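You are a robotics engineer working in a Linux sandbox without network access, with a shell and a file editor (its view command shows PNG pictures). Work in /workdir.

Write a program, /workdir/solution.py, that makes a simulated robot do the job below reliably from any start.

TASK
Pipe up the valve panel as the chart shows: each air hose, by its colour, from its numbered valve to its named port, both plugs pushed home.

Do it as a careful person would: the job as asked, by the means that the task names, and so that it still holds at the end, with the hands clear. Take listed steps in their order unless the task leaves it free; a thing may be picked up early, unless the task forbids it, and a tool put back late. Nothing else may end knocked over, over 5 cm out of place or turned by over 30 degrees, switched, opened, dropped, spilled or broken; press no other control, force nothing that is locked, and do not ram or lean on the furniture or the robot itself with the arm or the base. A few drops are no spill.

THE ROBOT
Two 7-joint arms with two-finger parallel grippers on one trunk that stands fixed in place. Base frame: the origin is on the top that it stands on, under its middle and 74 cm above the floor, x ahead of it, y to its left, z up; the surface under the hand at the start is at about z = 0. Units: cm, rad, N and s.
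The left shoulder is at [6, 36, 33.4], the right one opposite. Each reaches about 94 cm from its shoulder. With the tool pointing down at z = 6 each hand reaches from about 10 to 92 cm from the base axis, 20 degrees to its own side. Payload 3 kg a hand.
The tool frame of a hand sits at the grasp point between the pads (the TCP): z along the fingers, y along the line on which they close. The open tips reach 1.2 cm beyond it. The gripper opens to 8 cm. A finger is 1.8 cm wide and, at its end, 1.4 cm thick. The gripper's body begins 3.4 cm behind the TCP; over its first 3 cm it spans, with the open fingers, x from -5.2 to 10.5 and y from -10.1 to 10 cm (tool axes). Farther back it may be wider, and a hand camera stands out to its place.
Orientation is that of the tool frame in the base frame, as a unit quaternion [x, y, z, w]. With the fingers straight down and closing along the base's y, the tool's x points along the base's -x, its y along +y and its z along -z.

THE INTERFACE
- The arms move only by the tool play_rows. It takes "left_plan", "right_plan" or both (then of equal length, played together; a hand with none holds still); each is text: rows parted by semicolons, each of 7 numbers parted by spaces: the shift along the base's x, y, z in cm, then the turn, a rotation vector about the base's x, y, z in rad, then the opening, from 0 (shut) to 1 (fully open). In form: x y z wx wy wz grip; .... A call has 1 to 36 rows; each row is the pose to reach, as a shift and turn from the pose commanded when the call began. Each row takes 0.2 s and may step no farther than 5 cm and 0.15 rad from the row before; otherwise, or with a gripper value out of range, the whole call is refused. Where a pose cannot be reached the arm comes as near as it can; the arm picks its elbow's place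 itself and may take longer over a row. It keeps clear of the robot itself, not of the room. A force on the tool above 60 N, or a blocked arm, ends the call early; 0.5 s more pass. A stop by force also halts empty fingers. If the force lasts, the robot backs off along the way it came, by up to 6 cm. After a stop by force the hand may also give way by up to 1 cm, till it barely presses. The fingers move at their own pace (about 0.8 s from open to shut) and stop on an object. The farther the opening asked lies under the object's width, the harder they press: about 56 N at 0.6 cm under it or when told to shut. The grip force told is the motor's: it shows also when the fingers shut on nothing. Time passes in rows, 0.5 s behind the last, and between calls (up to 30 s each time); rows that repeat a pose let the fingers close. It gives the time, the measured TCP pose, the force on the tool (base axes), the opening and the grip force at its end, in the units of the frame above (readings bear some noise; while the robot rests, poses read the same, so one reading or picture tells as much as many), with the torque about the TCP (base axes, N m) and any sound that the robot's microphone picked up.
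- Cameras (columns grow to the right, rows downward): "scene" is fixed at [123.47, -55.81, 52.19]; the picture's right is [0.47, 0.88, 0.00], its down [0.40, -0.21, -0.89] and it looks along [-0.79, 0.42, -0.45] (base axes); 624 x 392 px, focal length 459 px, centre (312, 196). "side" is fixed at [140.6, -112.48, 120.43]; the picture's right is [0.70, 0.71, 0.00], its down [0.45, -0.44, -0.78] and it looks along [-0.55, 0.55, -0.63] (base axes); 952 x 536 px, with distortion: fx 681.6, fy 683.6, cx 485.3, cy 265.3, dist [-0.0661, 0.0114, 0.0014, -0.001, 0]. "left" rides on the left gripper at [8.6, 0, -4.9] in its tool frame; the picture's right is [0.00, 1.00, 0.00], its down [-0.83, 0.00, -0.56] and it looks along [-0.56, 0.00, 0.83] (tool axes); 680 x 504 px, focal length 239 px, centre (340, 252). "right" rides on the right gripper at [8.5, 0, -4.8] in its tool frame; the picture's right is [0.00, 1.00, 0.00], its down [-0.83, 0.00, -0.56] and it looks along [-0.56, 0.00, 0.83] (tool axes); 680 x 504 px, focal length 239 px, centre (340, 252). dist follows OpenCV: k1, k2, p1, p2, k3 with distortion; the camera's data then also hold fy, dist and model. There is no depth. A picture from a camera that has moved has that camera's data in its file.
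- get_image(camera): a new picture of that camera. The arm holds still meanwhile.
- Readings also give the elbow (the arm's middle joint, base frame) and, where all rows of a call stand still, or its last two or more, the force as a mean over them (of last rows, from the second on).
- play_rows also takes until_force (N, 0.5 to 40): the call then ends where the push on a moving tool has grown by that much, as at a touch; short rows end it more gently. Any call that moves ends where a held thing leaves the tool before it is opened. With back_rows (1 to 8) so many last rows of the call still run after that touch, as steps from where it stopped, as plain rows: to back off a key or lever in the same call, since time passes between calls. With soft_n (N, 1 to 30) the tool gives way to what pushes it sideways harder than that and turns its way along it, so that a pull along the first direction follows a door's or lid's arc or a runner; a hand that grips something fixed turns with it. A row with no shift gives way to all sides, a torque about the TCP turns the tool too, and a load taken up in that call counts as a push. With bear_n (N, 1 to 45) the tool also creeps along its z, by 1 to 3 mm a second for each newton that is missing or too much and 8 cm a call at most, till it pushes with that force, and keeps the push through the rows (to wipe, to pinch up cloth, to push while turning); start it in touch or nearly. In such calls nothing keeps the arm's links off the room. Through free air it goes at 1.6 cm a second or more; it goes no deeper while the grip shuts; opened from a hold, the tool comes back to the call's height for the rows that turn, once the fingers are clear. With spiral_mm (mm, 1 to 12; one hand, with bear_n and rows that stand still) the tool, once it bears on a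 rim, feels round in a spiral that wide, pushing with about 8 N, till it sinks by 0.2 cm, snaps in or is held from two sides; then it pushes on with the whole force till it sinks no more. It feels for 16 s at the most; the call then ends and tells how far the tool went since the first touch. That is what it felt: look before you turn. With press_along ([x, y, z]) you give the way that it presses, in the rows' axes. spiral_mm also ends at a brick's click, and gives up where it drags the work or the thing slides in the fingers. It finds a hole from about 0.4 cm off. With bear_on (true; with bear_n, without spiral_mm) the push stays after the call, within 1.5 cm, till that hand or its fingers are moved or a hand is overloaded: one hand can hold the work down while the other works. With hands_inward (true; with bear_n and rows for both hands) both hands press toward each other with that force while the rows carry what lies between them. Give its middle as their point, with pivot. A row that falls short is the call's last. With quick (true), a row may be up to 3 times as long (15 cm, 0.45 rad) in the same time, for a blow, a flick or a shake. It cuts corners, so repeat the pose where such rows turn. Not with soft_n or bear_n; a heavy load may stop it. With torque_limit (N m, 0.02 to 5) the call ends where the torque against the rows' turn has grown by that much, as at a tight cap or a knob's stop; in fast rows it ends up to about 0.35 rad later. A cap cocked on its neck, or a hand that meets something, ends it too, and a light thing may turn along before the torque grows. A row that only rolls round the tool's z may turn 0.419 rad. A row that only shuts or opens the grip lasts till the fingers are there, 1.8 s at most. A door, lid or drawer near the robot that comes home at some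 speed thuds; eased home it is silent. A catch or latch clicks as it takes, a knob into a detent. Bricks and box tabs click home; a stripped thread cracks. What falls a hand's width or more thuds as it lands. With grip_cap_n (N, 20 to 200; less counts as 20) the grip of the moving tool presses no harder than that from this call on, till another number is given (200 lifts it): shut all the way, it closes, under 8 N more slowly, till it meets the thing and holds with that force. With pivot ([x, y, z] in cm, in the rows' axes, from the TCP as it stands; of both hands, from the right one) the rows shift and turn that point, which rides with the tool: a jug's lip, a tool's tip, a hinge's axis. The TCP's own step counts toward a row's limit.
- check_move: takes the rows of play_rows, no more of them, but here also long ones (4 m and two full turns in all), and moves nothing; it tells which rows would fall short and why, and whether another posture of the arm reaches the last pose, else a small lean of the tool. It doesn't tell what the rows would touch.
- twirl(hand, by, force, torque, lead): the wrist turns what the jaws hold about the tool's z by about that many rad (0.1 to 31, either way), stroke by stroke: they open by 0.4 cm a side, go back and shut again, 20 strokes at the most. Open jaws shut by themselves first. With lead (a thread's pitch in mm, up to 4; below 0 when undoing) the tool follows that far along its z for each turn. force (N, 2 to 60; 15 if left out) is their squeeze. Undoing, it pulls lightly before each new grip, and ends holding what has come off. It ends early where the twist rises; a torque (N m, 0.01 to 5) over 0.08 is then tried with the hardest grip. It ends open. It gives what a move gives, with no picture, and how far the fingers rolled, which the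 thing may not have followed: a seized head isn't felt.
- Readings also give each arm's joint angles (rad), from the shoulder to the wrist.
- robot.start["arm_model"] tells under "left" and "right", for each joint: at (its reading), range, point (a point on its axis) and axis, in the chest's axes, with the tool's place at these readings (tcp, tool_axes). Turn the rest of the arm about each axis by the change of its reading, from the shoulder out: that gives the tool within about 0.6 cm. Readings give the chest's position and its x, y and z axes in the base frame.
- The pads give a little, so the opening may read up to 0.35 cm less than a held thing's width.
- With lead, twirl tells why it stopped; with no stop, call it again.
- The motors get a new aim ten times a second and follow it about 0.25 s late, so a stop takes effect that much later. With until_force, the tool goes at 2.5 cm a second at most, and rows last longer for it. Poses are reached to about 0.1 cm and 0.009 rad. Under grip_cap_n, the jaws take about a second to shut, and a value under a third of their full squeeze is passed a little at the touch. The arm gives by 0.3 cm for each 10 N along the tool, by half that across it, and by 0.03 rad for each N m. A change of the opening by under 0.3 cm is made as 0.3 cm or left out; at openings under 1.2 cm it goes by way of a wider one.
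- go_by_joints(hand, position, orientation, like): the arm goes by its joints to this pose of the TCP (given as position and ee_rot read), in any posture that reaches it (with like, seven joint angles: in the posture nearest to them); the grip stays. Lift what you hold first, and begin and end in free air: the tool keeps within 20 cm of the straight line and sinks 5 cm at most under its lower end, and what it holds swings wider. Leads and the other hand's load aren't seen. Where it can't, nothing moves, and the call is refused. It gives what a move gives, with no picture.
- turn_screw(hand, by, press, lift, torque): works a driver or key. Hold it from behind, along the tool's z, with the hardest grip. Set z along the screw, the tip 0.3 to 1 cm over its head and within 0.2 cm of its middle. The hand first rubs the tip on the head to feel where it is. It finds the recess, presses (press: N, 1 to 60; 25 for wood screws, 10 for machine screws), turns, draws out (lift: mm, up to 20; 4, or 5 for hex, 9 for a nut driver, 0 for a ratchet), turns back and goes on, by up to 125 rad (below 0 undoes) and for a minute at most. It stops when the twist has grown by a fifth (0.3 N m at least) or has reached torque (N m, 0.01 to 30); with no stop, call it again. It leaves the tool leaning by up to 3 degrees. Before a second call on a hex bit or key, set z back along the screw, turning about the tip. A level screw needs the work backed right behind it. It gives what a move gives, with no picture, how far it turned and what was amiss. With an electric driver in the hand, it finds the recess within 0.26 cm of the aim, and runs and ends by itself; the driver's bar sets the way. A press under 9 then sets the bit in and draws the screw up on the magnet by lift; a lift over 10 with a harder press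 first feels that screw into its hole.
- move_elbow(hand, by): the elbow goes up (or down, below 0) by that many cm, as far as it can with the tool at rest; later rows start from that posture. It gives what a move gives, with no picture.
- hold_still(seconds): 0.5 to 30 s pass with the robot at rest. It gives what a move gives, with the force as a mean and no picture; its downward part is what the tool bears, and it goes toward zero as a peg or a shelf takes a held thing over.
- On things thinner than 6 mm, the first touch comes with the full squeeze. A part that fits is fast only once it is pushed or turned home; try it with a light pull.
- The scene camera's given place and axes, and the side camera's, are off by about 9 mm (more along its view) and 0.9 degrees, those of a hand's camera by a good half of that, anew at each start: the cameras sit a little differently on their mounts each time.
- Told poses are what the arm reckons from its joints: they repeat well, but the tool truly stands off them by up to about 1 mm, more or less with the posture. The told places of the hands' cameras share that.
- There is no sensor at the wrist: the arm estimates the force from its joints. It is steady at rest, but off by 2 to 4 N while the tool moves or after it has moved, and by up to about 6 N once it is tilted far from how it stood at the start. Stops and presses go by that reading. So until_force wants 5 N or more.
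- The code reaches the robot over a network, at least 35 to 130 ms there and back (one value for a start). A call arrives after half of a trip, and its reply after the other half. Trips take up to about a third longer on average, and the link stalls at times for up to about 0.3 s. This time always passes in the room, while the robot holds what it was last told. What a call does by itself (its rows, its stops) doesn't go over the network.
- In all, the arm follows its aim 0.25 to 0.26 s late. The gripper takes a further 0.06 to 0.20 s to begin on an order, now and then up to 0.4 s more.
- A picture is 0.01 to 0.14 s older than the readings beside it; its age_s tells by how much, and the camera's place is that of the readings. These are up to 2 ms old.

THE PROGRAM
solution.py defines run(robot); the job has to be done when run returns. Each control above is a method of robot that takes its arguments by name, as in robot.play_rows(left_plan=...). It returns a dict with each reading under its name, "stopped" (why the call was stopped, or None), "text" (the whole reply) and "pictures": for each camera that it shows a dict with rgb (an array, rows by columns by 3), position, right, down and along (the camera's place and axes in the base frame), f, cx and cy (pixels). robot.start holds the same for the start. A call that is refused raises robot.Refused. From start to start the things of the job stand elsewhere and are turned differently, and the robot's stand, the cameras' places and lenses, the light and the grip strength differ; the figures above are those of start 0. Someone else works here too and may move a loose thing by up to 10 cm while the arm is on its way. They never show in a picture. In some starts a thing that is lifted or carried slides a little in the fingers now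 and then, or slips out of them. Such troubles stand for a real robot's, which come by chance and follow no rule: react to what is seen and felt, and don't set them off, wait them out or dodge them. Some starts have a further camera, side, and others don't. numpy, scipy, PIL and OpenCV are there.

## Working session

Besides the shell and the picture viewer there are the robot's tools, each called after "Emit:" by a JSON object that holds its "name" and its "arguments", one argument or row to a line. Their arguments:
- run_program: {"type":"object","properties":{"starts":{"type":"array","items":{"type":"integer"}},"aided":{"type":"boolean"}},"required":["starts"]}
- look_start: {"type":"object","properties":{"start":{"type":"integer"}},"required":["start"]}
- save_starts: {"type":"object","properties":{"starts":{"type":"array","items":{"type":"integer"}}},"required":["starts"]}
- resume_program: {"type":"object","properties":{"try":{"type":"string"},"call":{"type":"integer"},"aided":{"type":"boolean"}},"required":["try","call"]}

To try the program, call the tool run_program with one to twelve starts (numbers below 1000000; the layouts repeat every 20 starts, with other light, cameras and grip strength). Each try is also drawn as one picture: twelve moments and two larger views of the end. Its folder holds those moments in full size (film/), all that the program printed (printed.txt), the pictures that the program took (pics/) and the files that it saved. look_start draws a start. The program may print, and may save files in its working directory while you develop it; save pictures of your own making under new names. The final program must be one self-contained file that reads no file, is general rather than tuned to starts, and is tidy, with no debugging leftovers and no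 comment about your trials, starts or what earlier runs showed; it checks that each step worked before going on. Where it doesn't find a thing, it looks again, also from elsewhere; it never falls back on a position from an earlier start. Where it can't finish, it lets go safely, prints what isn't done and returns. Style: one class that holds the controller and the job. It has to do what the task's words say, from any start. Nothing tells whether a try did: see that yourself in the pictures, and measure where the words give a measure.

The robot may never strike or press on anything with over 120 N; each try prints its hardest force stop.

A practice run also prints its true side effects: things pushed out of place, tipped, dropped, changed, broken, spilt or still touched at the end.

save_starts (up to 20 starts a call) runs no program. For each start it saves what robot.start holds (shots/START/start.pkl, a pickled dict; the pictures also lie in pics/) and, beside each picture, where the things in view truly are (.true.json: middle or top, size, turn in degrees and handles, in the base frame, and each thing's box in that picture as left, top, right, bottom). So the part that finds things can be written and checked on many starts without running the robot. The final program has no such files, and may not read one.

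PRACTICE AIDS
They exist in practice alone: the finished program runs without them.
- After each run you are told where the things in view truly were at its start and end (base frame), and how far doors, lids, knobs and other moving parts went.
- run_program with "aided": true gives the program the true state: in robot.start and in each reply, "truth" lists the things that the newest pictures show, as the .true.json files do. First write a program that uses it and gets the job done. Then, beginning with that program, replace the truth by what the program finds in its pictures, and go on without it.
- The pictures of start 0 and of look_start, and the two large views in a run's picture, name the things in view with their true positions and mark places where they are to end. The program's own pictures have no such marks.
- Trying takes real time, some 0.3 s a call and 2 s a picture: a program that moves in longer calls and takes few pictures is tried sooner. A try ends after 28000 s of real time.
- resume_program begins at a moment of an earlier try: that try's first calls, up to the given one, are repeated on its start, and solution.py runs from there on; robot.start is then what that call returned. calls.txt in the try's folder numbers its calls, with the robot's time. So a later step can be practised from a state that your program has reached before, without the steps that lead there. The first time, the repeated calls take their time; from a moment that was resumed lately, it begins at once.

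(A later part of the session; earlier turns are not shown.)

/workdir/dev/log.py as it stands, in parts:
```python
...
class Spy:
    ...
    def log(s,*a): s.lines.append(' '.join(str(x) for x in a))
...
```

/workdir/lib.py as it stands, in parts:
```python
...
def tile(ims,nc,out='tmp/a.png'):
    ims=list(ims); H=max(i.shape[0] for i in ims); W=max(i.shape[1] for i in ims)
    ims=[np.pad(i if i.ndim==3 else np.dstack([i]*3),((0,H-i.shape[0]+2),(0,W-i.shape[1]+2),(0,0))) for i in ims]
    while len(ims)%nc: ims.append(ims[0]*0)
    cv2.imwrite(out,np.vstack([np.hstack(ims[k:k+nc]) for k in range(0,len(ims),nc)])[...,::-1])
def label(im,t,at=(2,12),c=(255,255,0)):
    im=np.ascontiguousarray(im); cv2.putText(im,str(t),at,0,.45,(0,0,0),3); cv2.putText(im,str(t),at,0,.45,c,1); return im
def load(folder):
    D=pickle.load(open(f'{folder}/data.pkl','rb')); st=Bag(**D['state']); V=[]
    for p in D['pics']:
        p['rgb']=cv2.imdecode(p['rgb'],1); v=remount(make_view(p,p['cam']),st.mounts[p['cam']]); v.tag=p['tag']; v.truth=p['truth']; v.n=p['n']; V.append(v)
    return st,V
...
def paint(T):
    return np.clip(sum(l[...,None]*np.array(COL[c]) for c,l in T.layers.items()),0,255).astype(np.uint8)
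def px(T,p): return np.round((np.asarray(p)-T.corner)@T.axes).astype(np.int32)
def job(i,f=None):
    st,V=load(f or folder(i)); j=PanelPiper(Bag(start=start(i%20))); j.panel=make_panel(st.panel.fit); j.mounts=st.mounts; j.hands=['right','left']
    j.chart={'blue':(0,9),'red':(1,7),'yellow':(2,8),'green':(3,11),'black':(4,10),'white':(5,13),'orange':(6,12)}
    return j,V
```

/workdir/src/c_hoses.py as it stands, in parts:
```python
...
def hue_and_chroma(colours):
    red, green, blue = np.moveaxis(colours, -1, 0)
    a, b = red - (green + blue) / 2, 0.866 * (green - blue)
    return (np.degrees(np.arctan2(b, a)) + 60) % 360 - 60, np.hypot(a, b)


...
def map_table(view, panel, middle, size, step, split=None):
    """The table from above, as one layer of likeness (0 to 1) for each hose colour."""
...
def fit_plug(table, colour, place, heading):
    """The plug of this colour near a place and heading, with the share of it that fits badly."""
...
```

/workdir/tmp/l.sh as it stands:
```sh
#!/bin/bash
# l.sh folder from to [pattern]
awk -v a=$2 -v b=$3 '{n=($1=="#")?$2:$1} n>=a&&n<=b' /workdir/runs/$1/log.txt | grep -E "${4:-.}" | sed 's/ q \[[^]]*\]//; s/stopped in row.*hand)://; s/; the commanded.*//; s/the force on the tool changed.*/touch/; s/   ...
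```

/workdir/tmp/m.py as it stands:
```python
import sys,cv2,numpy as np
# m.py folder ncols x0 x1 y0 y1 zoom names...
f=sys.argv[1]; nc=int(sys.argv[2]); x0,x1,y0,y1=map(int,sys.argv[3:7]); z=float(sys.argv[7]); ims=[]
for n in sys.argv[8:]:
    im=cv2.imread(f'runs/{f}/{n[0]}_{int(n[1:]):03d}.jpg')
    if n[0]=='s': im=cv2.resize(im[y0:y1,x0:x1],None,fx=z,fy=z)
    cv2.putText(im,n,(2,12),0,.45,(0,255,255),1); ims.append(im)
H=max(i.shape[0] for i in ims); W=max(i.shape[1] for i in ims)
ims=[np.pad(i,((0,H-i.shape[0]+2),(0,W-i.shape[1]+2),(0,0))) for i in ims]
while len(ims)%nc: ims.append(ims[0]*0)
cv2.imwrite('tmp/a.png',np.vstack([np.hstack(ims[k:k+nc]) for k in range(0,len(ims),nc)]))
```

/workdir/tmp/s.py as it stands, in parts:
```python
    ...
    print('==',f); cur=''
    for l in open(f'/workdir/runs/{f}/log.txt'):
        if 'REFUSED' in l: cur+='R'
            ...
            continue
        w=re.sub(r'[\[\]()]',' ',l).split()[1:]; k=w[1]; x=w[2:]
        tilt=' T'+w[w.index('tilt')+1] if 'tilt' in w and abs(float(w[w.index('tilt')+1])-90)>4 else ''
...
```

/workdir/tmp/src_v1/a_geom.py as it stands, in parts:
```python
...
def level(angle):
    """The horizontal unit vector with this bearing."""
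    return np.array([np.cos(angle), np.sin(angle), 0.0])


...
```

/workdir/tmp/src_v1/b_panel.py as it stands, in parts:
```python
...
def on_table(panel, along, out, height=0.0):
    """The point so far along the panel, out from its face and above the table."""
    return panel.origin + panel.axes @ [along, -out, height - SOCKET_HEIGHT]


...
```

View /workdir/tmp/b.png

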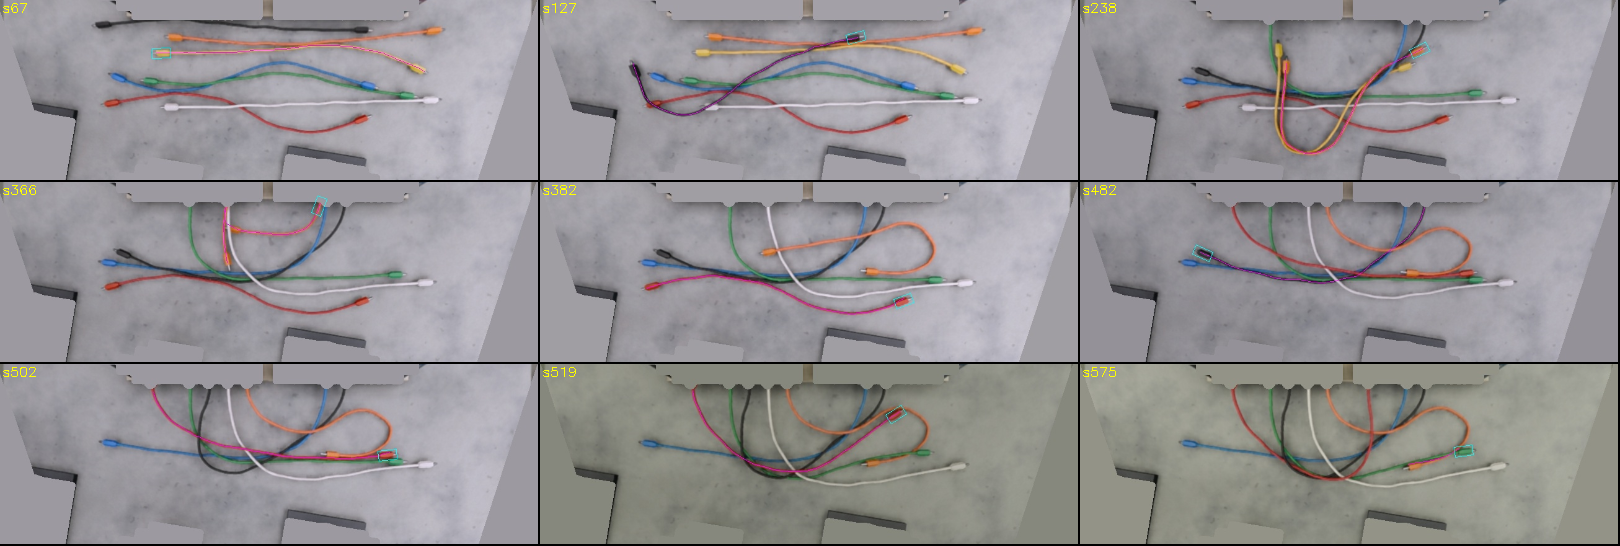

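View /workdir/tmp/a.png

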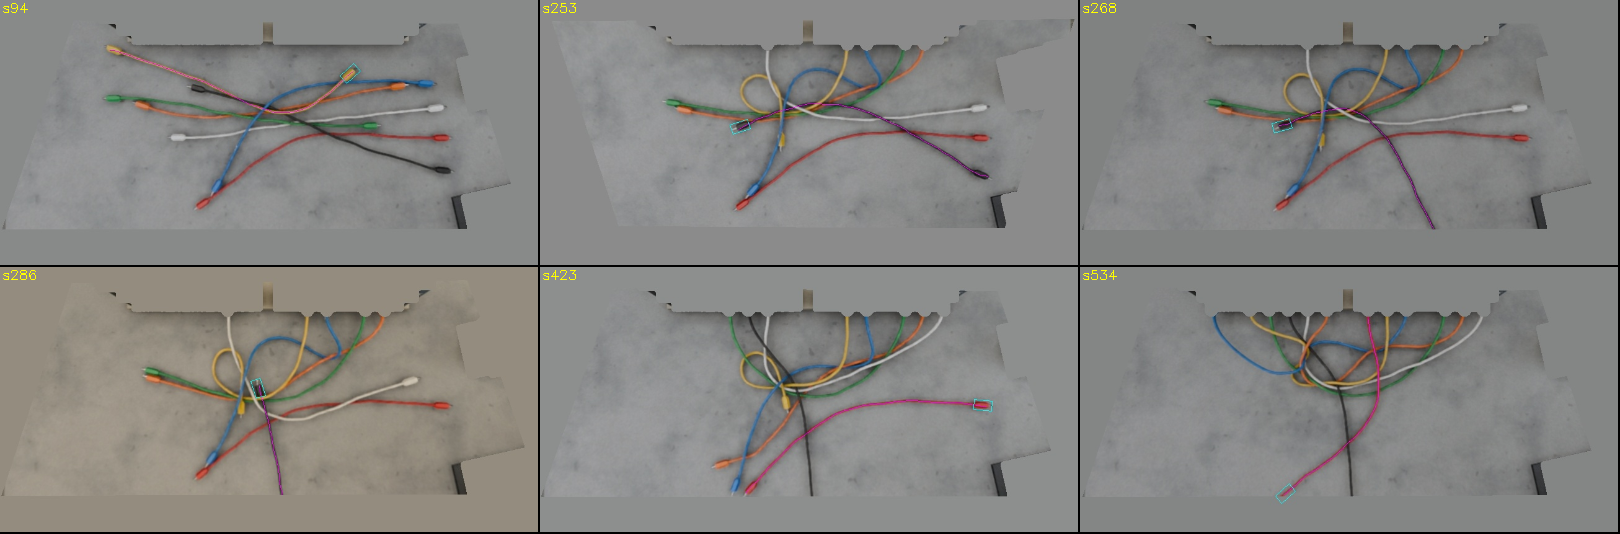

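```bash
cd /workdir && tmp/l.sh 013_start14 350 367; cat > tmp/t.py <<'E'
exec(open('lib.py').read())
st,V=load('runs/013_start14'); V=[v for v in V if 342<=v.n<=375]
for v in V: print(v.n,[(x['name'][:3],x['centre']) for x in v.truth if 'yellow' in x['name']])
tile([label(cv2.resize(v.rgb[:400],None,fx=.75,fy=.75),v.n) for v in V],3)
E
python3 tmp/t.py
```

```text
350 704.2 play l [19.22, -3.86, 6.37] F [-2.6, -1.1, -1.8] w 0.5 {'until_force': 18} 
# 350 carried True 0.50
351 705.1 play l [19.12, -3.89, 2.42] F [-0.9, 0.2, 0.1] w 0.5 
352 709.0 play l [19.19, -3.86, 0.36] F [-1.7, -0.7, -0.5] w 0.5 {'until_force': 7} touch
353 709.7 play l [19.17, -3.9, 0.45] F [-2.0, -0.8, 0.7] w 0.5 
354 711.3 play l [19.18, -3.91, 0.47] F [-2.8, -0.3, 0.3] w 2.3 
355 713.2 play l [19.12, -3.82, 12.05] F [-0.5, -1.3, -1.8] w 2.3 
356 717.0 go_b l [32.4, -16.07, 28.07] F [-1.6, -0.4, -2.9] w 2.3 dq 0.05 
357 718.2 go_b l [32.5, -18.5, 33.46] F [-1.4, 0.1, -1.6] w 2.27 dq 0.02 
358 pic 66 left look_at/survey
# 358 WORK yellow 8 [39.43 -2.29] -0.73 0.25 63 True None t718
# 358 shift (right 28 0 0.34 10.10 [ -8.58 -11.06] -1.00)
359 725.6 go_b l [47.39, 59.5, 49.74] F [-2.4, -0.5, -0.1] w 2.3 dq 0.04 ['heard: thud, thud, thud'] 
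360 727.1 go_b l [24.21, 71.77, 57.13] F [-1.9, 0.6, -1.6] w 2.3 dq 0.04 
361 729.8 go_b r [53.97, -43.78, 32.84] F [0.4, 0.1, 0.6] w 2.32 dq 0.00 
362 732.3 go_b r [31.39, -0.9, 9.65] F [-1.6, 2.2, 1.7] w 2.32 dq 0.01 
363 pic 67 right close_look/shift
# 363 close None False
364 735.4 go_b r [33.17, -18.42, 32.3] F [0.6, 0.7, -0.3] w 2.32 dq 0.04 
365 736.2 go_b r [32.59, -18.51, 33.47] F [-1.9, 1.6, -1.3] w 2.32 dq 0.01 
366 pic 68 right look_at/survey
# 366 WORK orange 12 [42.18 -1.7 ] -0.34 0.33 46 True None t736
# 366 shift (right 12 0.80 -0.00 6.82 [23.73 -7.87] 0.00)
367 742.1 go_b r [37.2, -14.29, 19.13] F [-0.9, 1.7, 3.2] w 2.32 dq 0.02 
342 [('yel', [22.2, -15.2, 0.1]), ('yel', [34.7, -10.1, -0.1]), ('yel', [36.7, -32.3, -0.2])]
345 [('yel', [22.2, -15.2, 0.1]), ('yel', [34.7, -10.1, -0.1]), ('yel', [36.7, -32.3, -0.2])]
358 [('yel', [34.3, -18.4, 19.9]), ('yel', [34.2, -7.9, 0.0]), ('yel', [26.3, -12.3, 20.7])]
363 [('yel', [56.9, 68.0, -74.4]), ('yel', [55.9, 88.1, -74.2]), ('yel', [72.2, 75.4, -74.2])]
366 [('yel', [56.9, 68.0, -74.4]), ('yel', [55.9, 88.1, -74.2]), ('yel', [72.2, 75.4, -74.2])]
369 [('yel', [56.9, 68.0, -74.4]), ('yel', [55.9, 88.1, -74.2]), ('yel', [72.2, 75.4, -74.2])]
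```

View /workdir/tmp/a.png

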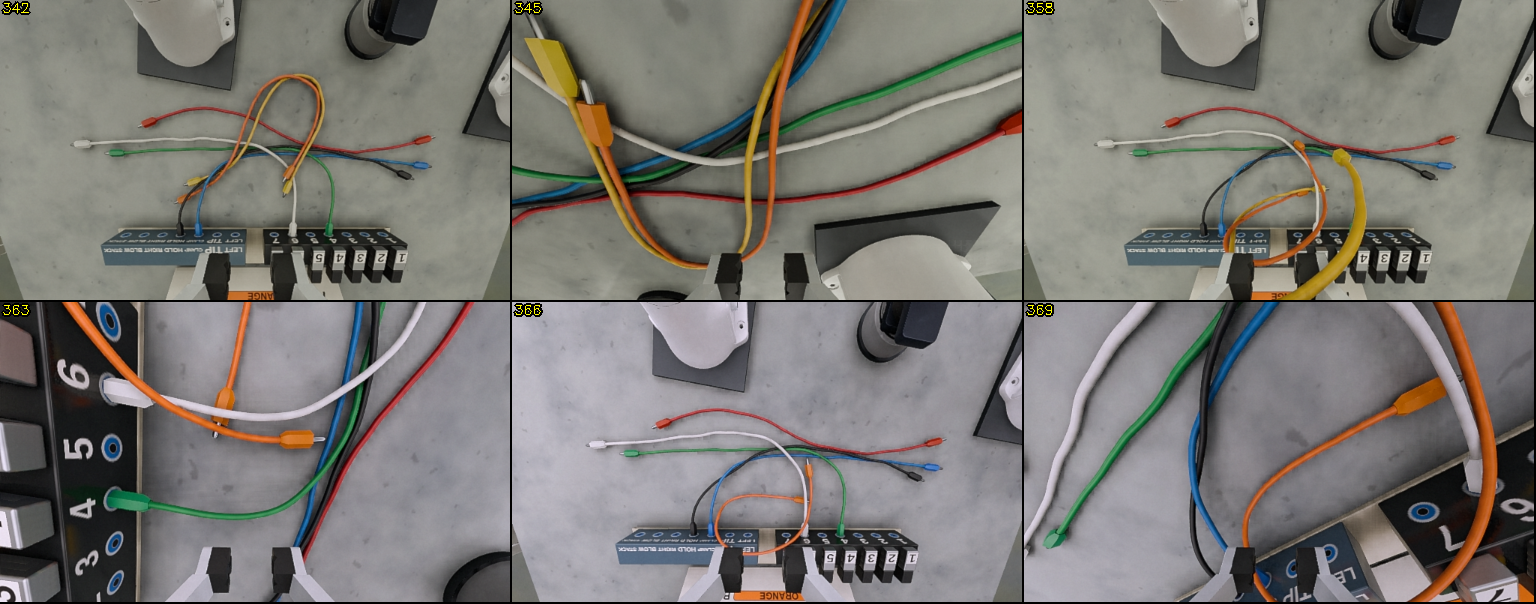

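```bash
cd /workdir && python3 tmp/m.py 013_start14 5 0 0 0 0 1 $(grep -E "close (None|0\.[23])" runs/013_start14/log.txt | awk '{print "c"$2}' | head -15 | grep -v c363| head -10); cp tmp/a.png tmp/b.png; python3 tmp/m.py 013_start4 5 0 0 0 0 1 $(grep -E "close (0\.[2345])" runs/013_start4/log.txt | awk '{print "c"$2}' | head -4); grep -B1 "cannot follow" runs/013_start14/log.txt | grep close
```

```text
#    74 close [0.05 0.01 0.  ] (6.80 0.60)
#    197 close [0.1  0.01 0.  ] (6.90 0.79)
#    242 close [0.45 0.31 0.  ] (4.40 2.33)
#    275 close [0.62 0.43 0.  ] (4.50 2.60)
```

View /workdir/tmp/b.png

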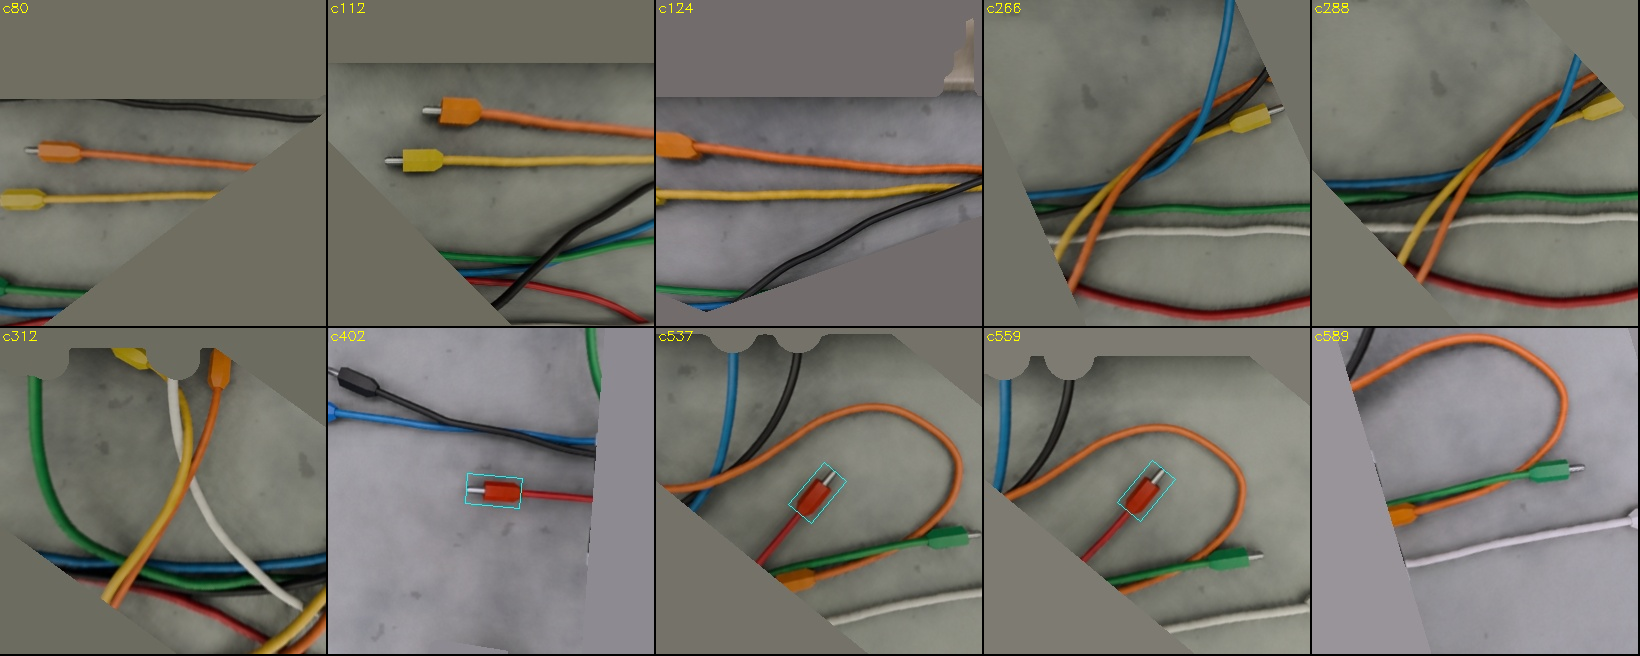

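View /workdir/tmp/a.png

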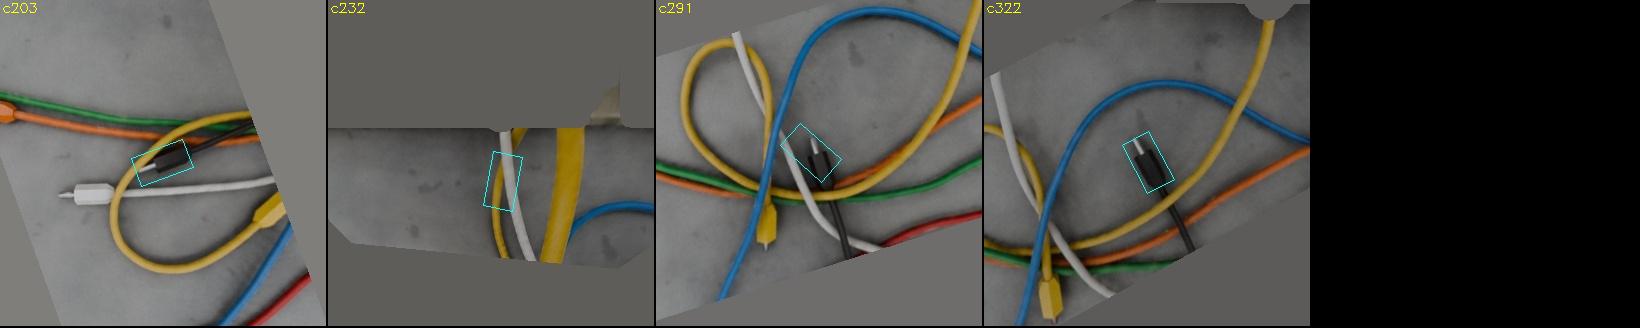

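```bash
cd /workdir && cat > tmp/t12.py <<'E'
exec(open('lib.py').read())
# t12.py FOLDER:n ... close maps with layers
import re
ims=[]; cache={}
for a in sys.argv[1:]:
    f,n=a.split(':'); n=int(n)
    if f not in cache: cache[f]=job(int(f.split('start')[1]),'runs/'+f)
    j,V=cache[f]; P=j.panel
    w=[re.sub(r'[\[\]()]',' ',l).split() for l in open(f'runs/{f}/log.txt') if ' WORK ' in l and int(l.split()[1])<=n][-1]
    S=map_table([v for v in V if v.n<=n and 'survey' in v.tag][-1],P,on_table(P,30,22,.6),(130,64),.15)
    v=[v for v in V if v.n==n][0]; pl=on_table(P,float(w[5]),-float(w[6]),.72)
    T=map_table(v,P,pl,(26,26),.08,S.split); p=fit_plug(T,w[3],pl,P.heading+float(w[7]))
    b=T.picture/np.median(T.picture,axis=(0,1)); h,c=hue_and_chroma(b); x,y=px(T,p.place-.3*level(p.heading))
    print(a,w[3],'split %.1f doubt %.2f'%(S.split,p.doubt),'hue',np.percentile(h[y-6:y+7,x-6:x+7],[10,50,90]),'chr',np.percentile(c[y-6:y+7,x-6:x+7],[10,50,90]),'grey',np.percentile(b.mean(-1)[y-6:y+7,x-6:x+7],[10,50,90]))
    ims+=[T.picture[70:260,70:260],paint(T)[70:260,70:260]]
tile(ims,8)
E
python3 tmp/t12.py 013_start14:537 013_start14:402 013_start4:203 013_start4:291; python3 tmp/s.py 013_start1 013_start8 | cut -c1-140
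```

```text
013_start14:537 red split 8.4 doubt 0.28 hue [ 8.629  9.45  10.418] chr [0.924 0.984 1.021] grey [0.496 0.617 0.672]
013_start14:402 red split 8.8 doubt 0.21 hue [ 8.143 10.288 10.877] chr [0.884 0.986 1.011] grey [0.437 0.518 0.546]
013_start4:203 black split 9.8 doubt 0.34 hue [-37.365   1.429  73.744] chr [0.005 0.013 0.023] grey [0.204 0.346 0.411]
013_start4:291 black split 11.4 doubt 0.57 hue [-15.049  41.282 240.94 ] chr [0.006 0.012 0.038] grey [0.145 0.432 1.069]
== 013_start1
49 t73 yel8 (54,4,-1.6) S:l b15 k-1.1 l0.6 c11 (-5,13,0.0) w0.4
68 t111 ora6 (9,7,1.6) S:r b5 k-1.1 l-0.0 c12 (3,6,-1.0) cannot follow
77 t129 bla4 (-1,9,1.4) S:r b12 k0 l0.0 c8 (-2,10,-1.5) w0.4
93 t162 ora6 (9,7,1.6) S:r b9 k0.8 l0.6 c11 (5,9,-0.5) w0.4
108 t191 bla4 (9,10,-0.1) r.32 w1.4 T82 f0.5 P38/0.12/0 OK
131 t236 yel2 (-7,3,1.8) S:l b0 k0 l0.6 c8 (-1,7,0.0) w1.4
154 t284 bla10 (54,10,-1.4) S:r b0 k0.4 l-0.3 c10 (14,1,-0.5) cannot follow
164 t302 bla10 (54,10,-1.4) S:l b7 k0.4 l0.0 c12 (6,8,1.5) w0.8
183 t348 blu9 (67,1,-0.5) S:r b12 k0 l-0.0 c7 (18,7,1.5) w0.4
204 t397 gre3 (-1,19,1.7) r.32 w1.4 f0.9 P20/0.025/0 OK
226 t444 ora12 (73,-2,-1.3) S:r b0 k0 l0.0 c7 (-1,7,0.0) w1.4
243 t481 yel2 (-7,9,1.6) S:r b0 k0 l0.0 c4 (18,6,-0.5) w1.4
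260 t519 yel8 (52,16,-0.8) l.32 h0.5 w1.4 f0.7 P28/0.04/0 OK
284 t574 blu0 (32,14,2.0) l.32 cannot follow
291 t583 bla10 (62,12,-1.7) l.32 h0.1 w1.4 f0.9 P28/0.04/0 OK
312 t631 blu0 (31,14,1.9) blk l.32 S:l b5 k0 l0.0 c7 (-10,2,-1.0) w1.0 LOST/STOP@321 w1.01
329 t669 blu0 (34,8,0.5) r.32 w1.4 T82 f0.5 P28/0.04/0 OK
354 t732 ora6 (11,14,1.6) r.32 h0.6 w1.4 f1. P36/0.05/0 OK
376 t784 red7 (67,13,-1.3) l.32 w1.4 f0.8 P28/0.04/0 OK
401 t850 whi5 (-2,24,1.9) S:r b5 k0 l-0.3 c8 (18,-5,0.0) w0.4
421 t896 whi5 (10,14,1.1) r.32 h0.6 w1.4 f1.0 P28/0.04/0 OK
442 t953 gre11 (63,19,-1.2) l.70RRRRR
463 t983 yel2 (-4,18,2.1) r.38 w1.4 f0.8 P28/0.04/0 OK
487 t1036 gre11 (63,19,-1.2) blk l.70R S:r b0 k0 l-0.3 c8 (-2,-7,0.5) w1.4
506 t1075 gre11 (61,12,-0.8) l.32 w1.4 f0.8 P28/0.04/0 OK
530 t1124 whi13 (60,21,-1.2) S:r b0 k0 l0.6 c2 (7,-7,0.0) w1.4
550 t1165 whi13 (67,14,-1.1) l.32 w1.4 f0.8 P28/0.04/0 OK
576 t1222 blu9 (56,21,-1.8) l.32 z0.36 p-0.22 T75 cannot follow
585 t1233 ora12 (72,5,-1.6) r.32 cannot follow
597 t1250 blu9 (56,21,-1.8) blk l.32 S:l b5 k0 l0.3 c7 (1,-4,0.5) w0.4
616 t1289 blu9 (57,16,-1.3) l.32 z0.35 p-0.18 T78 h0.6 w1.3
631 t1312 ora12 (72,5,-1.6) blk r.32 S:r b7 k0 l-0.3 c3 (-2,7,-0.5) w0.4
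651 t1352 blu9 (57,16,-1.3) blk l.32 S:r b41 k-0.8 l-0.3 c16 (-18,6,1.5) h0.3 w0.7 LOST/STOP@663 w0.72
672 t1387 red1 (9,30,1.5) r.22 w1.4 f0.8 x@698 f0.9 x@714 f2.0 x@730
740 t1538 red1 (11,30,0.9) S:r b0 k0 l-0.3 c4 (12,-7,-0.5) w1.4
756 t1574 red1 (23,23,0.1) S:r b7 k0 l-0.3 c3 (4,0,0.0) w0.4
775 t1611 red1 (26,23,0.0) S:r b0 k0 l0.0 c3 (-3,-2,1.0) w1.4
791 t1641 red1 (21,21,0.1) r.32 w1.4 f0.8 P28/0.04/0 OK
812 t1691 ora12 (70,13,-1.8) l.50 w1.4 f0.8 P28/0.04/0 OK
838 t1749 blu9 (54,18,-1.4) l.32 w1.5 T80 f0.4 x@864 f1.8 x@880 f1.6 x@896
906 t1891 blu9 (54,18,-1.4) blk l.32 S:l b41 k0.8 l0.3 c16 (-24,-8,0.5)RR
== 013_start8
57 t81 bla4 (-0,6,1.6) S:l b0 k0.4 l0.6 c11 (-10,10,-1.0) w1.4
74 t114 blu9 (55,3,-1.7) S:l b57 k1.1 l0.6 c42 (-15,20,-1.5) h0.7 w2.0
87 t138 bla10 (48,5,-1.5) S:r b23 k0.4 l0.3 c6 (2,19,0.0) w0.4
105 t175 blu9 (55,2,-1.7)
105 t175 yel8 (58,11,-1.1) l.32 w1.4 f0.8 P20/0.025/0 OK
127 t222 blu0 (-9,-0,1.3) S:l b0 k0 l-0.3 c13 (-2,10,0.0) w1.4
143 t256 blu9 (52,2,-1.5) S:r b23 k1.1 l0.3 c12 (3,14,-1.5) cannot follow
153 t275 bla10 (42,10,-0.3) l.32 h0.5 w1.4 f0.8 P38/-0.04/0 OK
180 t332 yel2 (5,12,0.4) r.32 h0.6 w1.4 f0.9 x@211 f1.4 x@227 f1.2 x@243
253 t474 ora6 (-1,14,1.4) d0.16 r.32 h1.2 w2.2
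266 t492 blu9 (48,2,-1.4) d0.26 S:r b23 k0.4 l0.0 c9 (6,13,-1.5) w0.4
280 t524 yel2 (5,12,0.5) blk r.32 S:r b5 k0 l0.0 c3 (-2,-3,0.0) closeNone
286 t537 blu0 (1,15,1.7) r.32 h1.2 w2.3
299 t556 gre11 (57,21,-0.9) S:l b5 k0 l0.3 c7 (-9,-5,0.5) w0.4
318 t598 gre11 (47,15,-0.3) l.32 w1.4 f0.7 P28/0.04/0 OK
339 t648 ora12 (63,20,-1.7) l.70R h2.9 w2.3
354 t668 ora6 (-1,14,1.5) blk r.32 S:r b15 k0 l0.0 c9 (-11,8,-1.0) w0.7
375 t720 ora12 (49,18,-1.5) l.32 w1.4 f0.8 P28/0.04/0 OK
399 t780 whi13 (50,24,-1.3) l.32R w1.4 f0.7 P28/0.04/0 OK
420 t834 red1 (-2,26,0.9) S:l b0 k0 l0.6 c11 (-4,-5,0.0) w1.4
435 t866 blu0 (-7,14,0.8) r.32 w1.4 f1.0 P20/0.025/0 OK
459 t919 red1 (-6,20,0.9) S:l b0 k0.4 l0.0 c9 (-4,-1,0.0) w1.4
481 t963 bla4 (-2,20,1.3) L72 r.32 w1.4 T84 f0.7 P38/0.12/0 OK
510 t1031 red7 (51,36,-1.8) S:r b19 k-0.4 l0.6 c9 (-4,-19,0.5) w0.3
525 t1069 red7 (46,18,-2.1) r.32 h0.5 w1.4 T71 f0.6 x@553 f1.1 x@569 f2.0 x@585
594 t1234 red7 (46,17,-1.9) blk r.32 S:r b12 k0 l0.0 c6 (-1,4,0.0) closeNone
599 t1242 red7 (46,17,-1.9) blk r.32 S:r b15 k0 l0.0 c6 (1,4,0.0) h0.6 w0.0
609 t1261 red7 (47,16,-1.7) blk r.32 S:r b41 k0 l0.6 c12 (-10,1,1.5) w0.3
627 t1300 ora6 (2,15,1.4) r.32 h0.6 w1.4 f1.0 P28/0.04/0 OK
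647 t1350 yel2 (-2,16,1.2) r.32 w1.4 f0.9 P28/0.04/0 OK
668 t1397 red7 (36,22,-1.9) r.32 z1.10 p-0.18 T73 h1.3 w1.2
681 t1415 gre3 (10,22,1.6) d0.17 r.32 h0.6 w1.4 f0.9 P28/0.04/0 OK
702 t1466 whi5 (10,2,0.8) d0.38 L59 S:l b28 k0.4 l0.0 c11 (15,11,1.0) w0.4
720 t1509 whi5 (20,14,1.4) l.32 z0.65 p-0.55 h1.2 w1.4 f0.1 x@734 f0.1 x@739 f0.1 x@744
753 t1580 red7 (45,12,-1.5) l.32 z1.38 p-0.13 T81 h1.7 w0.0
768 t1602 red7 (45,13,-1.6) blk l.32 S:l b9 k0 l0.0 c7 (-3,10,1.5) w0.3 LOST/STOP@778 w0.00
783 t1630 whi5 (27,7,-1.1) S:l b34 k0.4 l0.0 c11 (10,3,0.5) h1.4 w2.3
792 t1645 whi5 (31,7,-0.7) d0.45 l.32 D0.83
798 t1656 whi5 (27,7,-1.1) S:l b5 k0.4 l0.3 c11 (-4,19,-0.5) w0.5 LOST/STOP@808 w0.59
817 t1687 whi5 (27,7,-1.2) S:r b9 k0 l0.0 c10 (1,7,0.0) w0.4 LOST/STOP@830 w0.49
839 t1724 red1 (5,18,1.5) r.32 w1.4 f1.0 P28/0.04/0 OK
860 t1770 red7 (21,1,1.3) d0.43 S:l b15 k0 l-0.0 c5 (-0,19,-1.0) cannot follow
868 t1787 red7 (21,1,1.3) d0.33 S:l b15 k0 l0.3 c12 (-6,18,-1.5) w0.0
880 t1807 whi5 (26,7,-0.8) l.50 z0.54 p-0.42 h1.2 w1.4 f0.0 x@897 f-0.0 x@902 f-0.4 x@907
917 t1883 whi5 (26,7,-0.8) S:l b5 k0.4 l-0.0 c8 (4,6,0.0) h0.3 w0.4 LOST/STOP@927 w0.49
```

View /workdir/tmp/a.png

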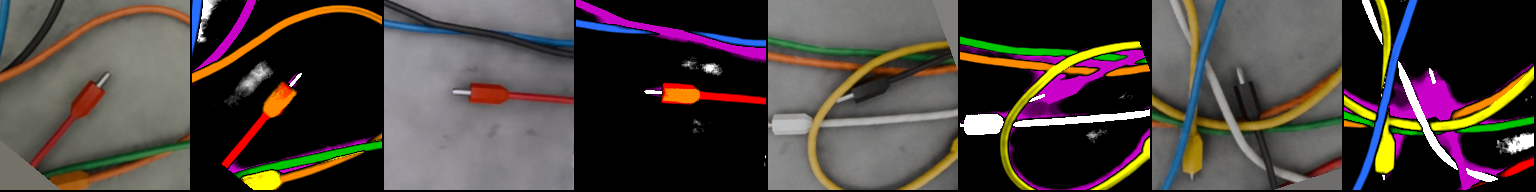

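```bash
cd /workdir && for a in "013_start1 680 699" "013_start8 190 212" "013_start1 848 865"; do tmp/l.sh $a '^#' | sed 's/inhand//; s/False//; s/push//' | cut -c3-90; done; grep -n "stopped" runs/013_start5/log.txt | grep -v "changed by\|sank\|as much as" | cut -c1-330
```

```text
682 touch 0.10 1.48  (0.83 -0.05 -0.84) tilt 90
683 carried True 1.48  (0.96 -0.02 -0.85) tilt 90
685 felt 0 [-0.11 0.87 0.07]  (0.99 -0.11 -0.90) tilt 92
686  20/0.025/0 [ 8.61 -20.89 4.4 ]   (1.00 -0.12 -0.84) tilt 93
687  28/0.04/0 [ 4.45 -30.01 2.6 ]   (0.96 -0.12 -0.81) tilt 93
688  36/0.05/0 [ 2.87 -34.68 2.2 ]   (0.64 -0.08 -0.87) tilt 93
689  38/0.12/0 [ 4.62 -38.17 7. ]   (0.04 -0.07 -0.93) tilt 93
690  38/-0.04/0 [ -1.88 -37.81 -1.1 ]   (-0.08 -0.05 -0.94) tilt 87
691  44/0.05/0.05 [ 0.13 -42.74 3.9 ]   (-0.02 -0.11 -0.99) tilt 89
692  44/0.05/-0.05 [ 5.78 -44.52 2.5 ]   (-0.02 -0.06 -0.98) tilt 90
693  44/0.2/0 [ 0.98 -44.23 2.3 ]   (0.10 -0.05 -0.94) tilt 93
694  44/0.03/0 [ -1.37 -44.59 -1.4 ]   (-0.05 -0.04 -0.90) tilt 87
695  44/-0.14/0 [ -3.97 -44.53 -5.5 ]   (-0.20 -0.02 -1.14) tilt 87
698 failed  (-0.04 -0.06 -1.19) tilt 93
191 stereo 0.04 -0.08 -0.12 err (-0.01 -0.03 -0.14) tilt 86
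195 touch 0.61 1.45  (1.09 0.05 -1.26) tilt 87
196 carried True 1.45  (1.07 0.09 -1.25) tilt 86
198 felt 0 [-0.07 0.91 0.17]  (1.04 -0.01 -1.28) tilt 87
199  20/0.025/0 [ 7.21 -18.88 2.8 ]   (1.00 -0.04 -1.23) tilt 88
200  28/0.04/0 [ 2.99 -27.51 -0.2 ]   (1.03 0.01 -1.20) tilt 89
201  36/0.05/0 [ 3.74 -34.93 1.5 ]   (1.00 0.00 -1.18) tilt 89
202  38/0.12/0 [ -0.45 -36.38 0. ]   (1.04 0.04 -1.10) tilt 93
203  38/-0.04/0 [ 0.05 -36.78 -2.6 ]   (0.78 -0.01 -1.21) tilt 89
204  44/0.05/0.05 [ 1.83 -42.43 -2.2 ]   (0.64 0.01 -1.16) tilt 92
205  44/0.05/-0.05 [ 5.01 -43.35 2.7 ]   (0.58 0.03 -1.14) tilt 93
206  44/0.2/0 [ 0.33 -43.07 4.8 ]   (0.68 0.05 -1.09) tilt 93
207  44/0.03/0 [ -2.92 -42.26 -2. ]   (0.45 0.04 -1.19) tilt 88
208  44/-0.14/0 [ -0.95 -42.85 -5.4 ]   (0.27 0.05 -1.28) tilt 87
211 failed  (0.40 0.01 -1.18) tilt 93
848 touch 0.02 1.51  (0.98 0.00 -0.74) tilt 80
849 carried True 1.48  (0.97 0.04 -0.71) tilt 80
851 felt 0 [0.02 0.47 0.29]  (1.02 -0.06 -0.69) tilt 79
852  20/0.025/0 [ -5.05 -15.87 3.6 ]   (0.97 -0.03 -0.71) tilt 80
853  28/0.04/0 [ -5.36 -24.78 2.6 ]   (0.96 -0.03 -0.69) tilt 81
854  36/0.05/0 [ -1.89 -32.07 0.3 ]   (0.96 -0.06 -0.67) tilt 81
855  38/0.12/0 [ -1.98 -34.88 -0.4 ]   (1.03 -0.06 -0.59) tilt 85
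856  38/-0.04/0 [ 3.07 -32.69 -6.1 ]   (0.70 0.01 -0.70) tilt 85
857  44/0.05/0.05 [ -9.05 -40.09 4.3 ]   (-0.10 0.02 -0.79) tilt 88
858  44/0.05/-0.05 [ 7.3 -40.46 -3.3 ]   (-0.06 0.04 -0.80) tilt 88
859  44/0.2/0 [ -6.53 -40.04 5.7 ]   (-0.02 -0.04 -0.83) tilt 94
860  44/0.03/0 [ 1.7 -41.19 -3.9 ]   (-0.13 -0.01 -0.83) tilt 86
861  44/-0.14/0 [ 6.4 -38.46 -4.7 ]   (-0.29 0.13 -0.97) tilt 86
864 failed  (-0.14 0.05 -0.98) tilt 94
577:440 919.7 go_b r [60.94, -20.0, 20.8] F [-0.2, 1.0, 2.6] w 2.82 q [-0.43  0.27  0.77  2.17 -0.61  0.75 -1.78] dq 0.73   stopped (right hand): the force on the tool passed its limit at 87 N (the readings are from after the stop); the commanded pose is now the measured on
```

```bash
cd /workdir && python3 tmp/s.py 013_start0 013_start5 013_start3 013_start13 013_start2 013_start7 | grep -v "OK$" | grep -vE "S:.* w(0\.[345]|1\.4)$" | cut -c1-130; cat runs/013*/log.txt | grep -E "push.*True" | awk '{print $4}' | sort | uniq -c
```

```text
== 013_start0
81 t150 bla4 (-3,6,1.4) S:r b5 k-0.8 l0.6 c5 (3,14,0.0) closeNone
276 t583 ora6 (-1,15,1.5) r.32 cannot follow
304 t639 ora6 (-0,15,1.5) blk r.32 S:r b5 k-0.4 l0.0 c5 (1,-4,1.0) h0.6 w0.7
470 t1011 red1 (-2,17,0.9) l.32 w1.4 f0.8 P28/0.04/0 OK INSPECT True 14 INSPECT True 14
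== 013_start5
51 t82 bla10 (55,2,-1.1) d0.16 S:r b5 k0.8 l0.6 c11 (-8,24,0.0) closeNone
59 t96 yel2 (7,6,1.3) S:l b15 k-0.4 l0.0 c8 (-13,14,-1.0) closeNone
69 t119 bla10 (55,2,-1.1) S:l b9 k1.1 l0.3 c12 (-7,18,-0.5) closeNone
90 t168 yel8 (55,10,-1.4) S:r b7 k0 l0.0 c3 (4,18,0.0) closeNone
114 t218 yel8 (55,10,-1.4) r.50 cannot follow
170 t332 ora6 (9,13,1.6) l.32 h1.0 w2.2
181 t348 yel8 (55,10,-1.4) S:r b9 k0 l-0.0 c5 (2,7,1.5) closeNone
230 t459 ora6 (9,13,1.6) blk l.32 S:l b12 k0.4 l0.0 c9 (-18,7,-1.5) closeNone
234 t466 yel8 (55,9,-1.5) S:l b28 k0.8 l0.0 c10 (-4,2,-0.5) closeNone
335 t708 yel8 (55,9,-1.4) S:r b15 k0 l0.0 c9 (-1,7,0.0) w0.5 LOST/STOP@344 w0.54
370 t782 yel8 (54,6,-1.1) S:r b7 k0.4 l0.3 c14 (-2,10,0.0) w0.4 LOST/STOP@380 w0.48
389 t815 yel8 (54,5,-1.0) d0.29 S:r b7 k0 l0.3 c13 (2,10,0.0) w0.5 LOST/STOP@399 w0.51
426 t887 yel8 (56,4,-1.1) S:r b7 k0.8 l0.3 c12 (2,10,0.0) h0.5 w0.4 !440: the force on the tool passed its limit at 87
442 t921 ora6 (28,1,-1.4) d0.17 S:r b12 k0.8 l-0.0 c8 (2,14,0.0) closeNone
447 t929 ora6 (28,1,-1.4) d0.17 S:r b9 k0.8 l-0.3 c9 (1,14,0.0) h1.5 w3.4
477 t991 ora6 (25,6,-0.9) S:l b0 k0.4 l0.6 c4 (4,5,0.5) w1.5
577 t1213 red7 (55,31,-2.1) r.32 w1.4 f1.0 P20/0.025/0 OK INSPECT True 14 INSPECT True 14
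== 013_start3
52 t77 bla10 (59,3,-1.0) S:l b5 k1.1 l0.3 c11 (-12,7,1.0) closeNone
83 t138 bla4 (2,10,2.4) d0.18 S:r b0 k0 l-0.0 c5 (-3,2,-0.5) closeNone
311 t657 ora12 (66,9,-1.4) S:l b5 k0 l0.3 c12 (6,-4,0.0) w0.8
334 t710 bla10 (43,14,-1.9) l.32 cannot follow
343 t722 bla10 (43,14,-1.9) L33 blk l.32 S:l b7 k-0.4 l0.0 c5 (-7,7,-0.5) closeNone
348 t732 bla10 (43,14,-1.9) blk l.32 S:l b0 k0 l0.0 c10 (-9,10,-0.5) w1.5 !355: the held thing left the tool; the commanded  LOST/
361 t752 bla10 (43,14,-1.9) blk l.50 S:l b12 k-0.4 l0.0 c6 (-4,13,-0.5) closeNone
368 t768 bla10 (43,14,-1.9) blk l.32 S:l b5 k-1.1 l0.0 c12 (-6,8,-1.0) closeNone
468 t997 bla10 (24,10,-1.8) S:r b0 k-0.4 l-0.3 c6 (-9,11,0.5) w2.2
484 t1031 ora12 (27,25,3.0) d0.20 l.32R D0.25 h0.3 w1.4 f0.1 x@502 f0.1 x@507 f0.1 x@512
544 t1179 red1 (-13,23,1.5) S:l b0 k-0.4 l0.6 c4 (5,-9,0.0) w1.5
584 t1271 bla10 (20,22,-1.2) L72 r.32 h0.4 w1.4 f1.0 P28/0.04/0 OK INSPECT True 14 INSPECT True 14
== 013_start13
208 t433 whi13 (-35,-4,-1.6) d0.36 L72 S:l b12 k0 l0.0 c41 (25,1,-1.0) closeNone
417 t961 whi13 (67,24,-2.7) r.50R w1.4 f0.8 P28/0.04/0 OK INSPECT True 14 INSPECT True 14
== 013_start2
107 t182 ora6 (-0,10,1.6) S:l b9 k0.8 l0.6 c9 (-5,13,0.0) closeNone
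139 t247 ora6 (-0,10,1.7) S:l b19 k0.8 l-0.3 c9 (-0,14,0.0) cannot follow
250 t508 ora6 (-0,10,1.6) S:l b5 k0.4 l0.0 c12 (-9,5,0.5) h0.5 w0.8
266 t547 bla10 (31,16,-2.5) d0.16 L58 r.32 D0.17 z0.26 p-0.36 h1.0 w2.3
346 t735 whi13 (39,3,-0.7) d0.37 l.70 D0.40
428 t929 blu0 (1,12,0.4) l.32RRR cannot follow
610 t1330 yel2 (-11,30,1.9) l.38 w1.4 f0.5 P28/0.04/0 OK INSPECT True 14 INSPECT True 14
== 013_start7
69 t119 bla10 (40,8,-1.3) d0.44 L61 S:l b9 k-0.4 l0.0 c11 (14,1,-0.5) closeNone
98 t185 bla10 (44,5,-1.1) S:l b23 k0.8 l0.0 c16 (6,4,-1.5) closeNone
120 t238 ora12 (61,14,-1.7) r.38 h0.7 w1.4 !136: the held thing left the tool; the commanded  f0.2 x@138
280 t610 red7 (47,28,-2.0) S:l b12 k0 l0.3 c19 (11,-16,1.0) w0.9
299 t661 blu0 (34,2,-0.5) S:l b7 k0 l0.3 c6 (-16,11,0.0) w0.0
311 t686 blu0 (34,2,-0.5) S:l b7 k0 l0.3 c12 (-16,10,-0.5) w0.0
450 t1026 yel2 (-13,-0,1.3) S:r b0 k0 l0.0 c4 (7,12,-1.0) w1.5
533 t1228 whi13 (75,16,-1.5) d0.27 r.32R cannot follow
544 t1243 whi13 (75,16,-1.5) d0.25 blk r.32 S:r b5 k0 l-0.3 c3 (-10,0,0.0) cannot follow
572 t1296 whi13 (66,16,-1.5) d0.24 r.38 w1.5 f1.3 P20/0.025/0 OK INSPECT True 14 INSPECT True 14
     35 20/0.025/0
     46 28/0.04/0
     23 36/0.05/0
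      9 38/-0.04/0
      9 38/0.12/0
      1 44/0.03/0
      1 44/0.05/-0.05
      1 44/0.2/0
```

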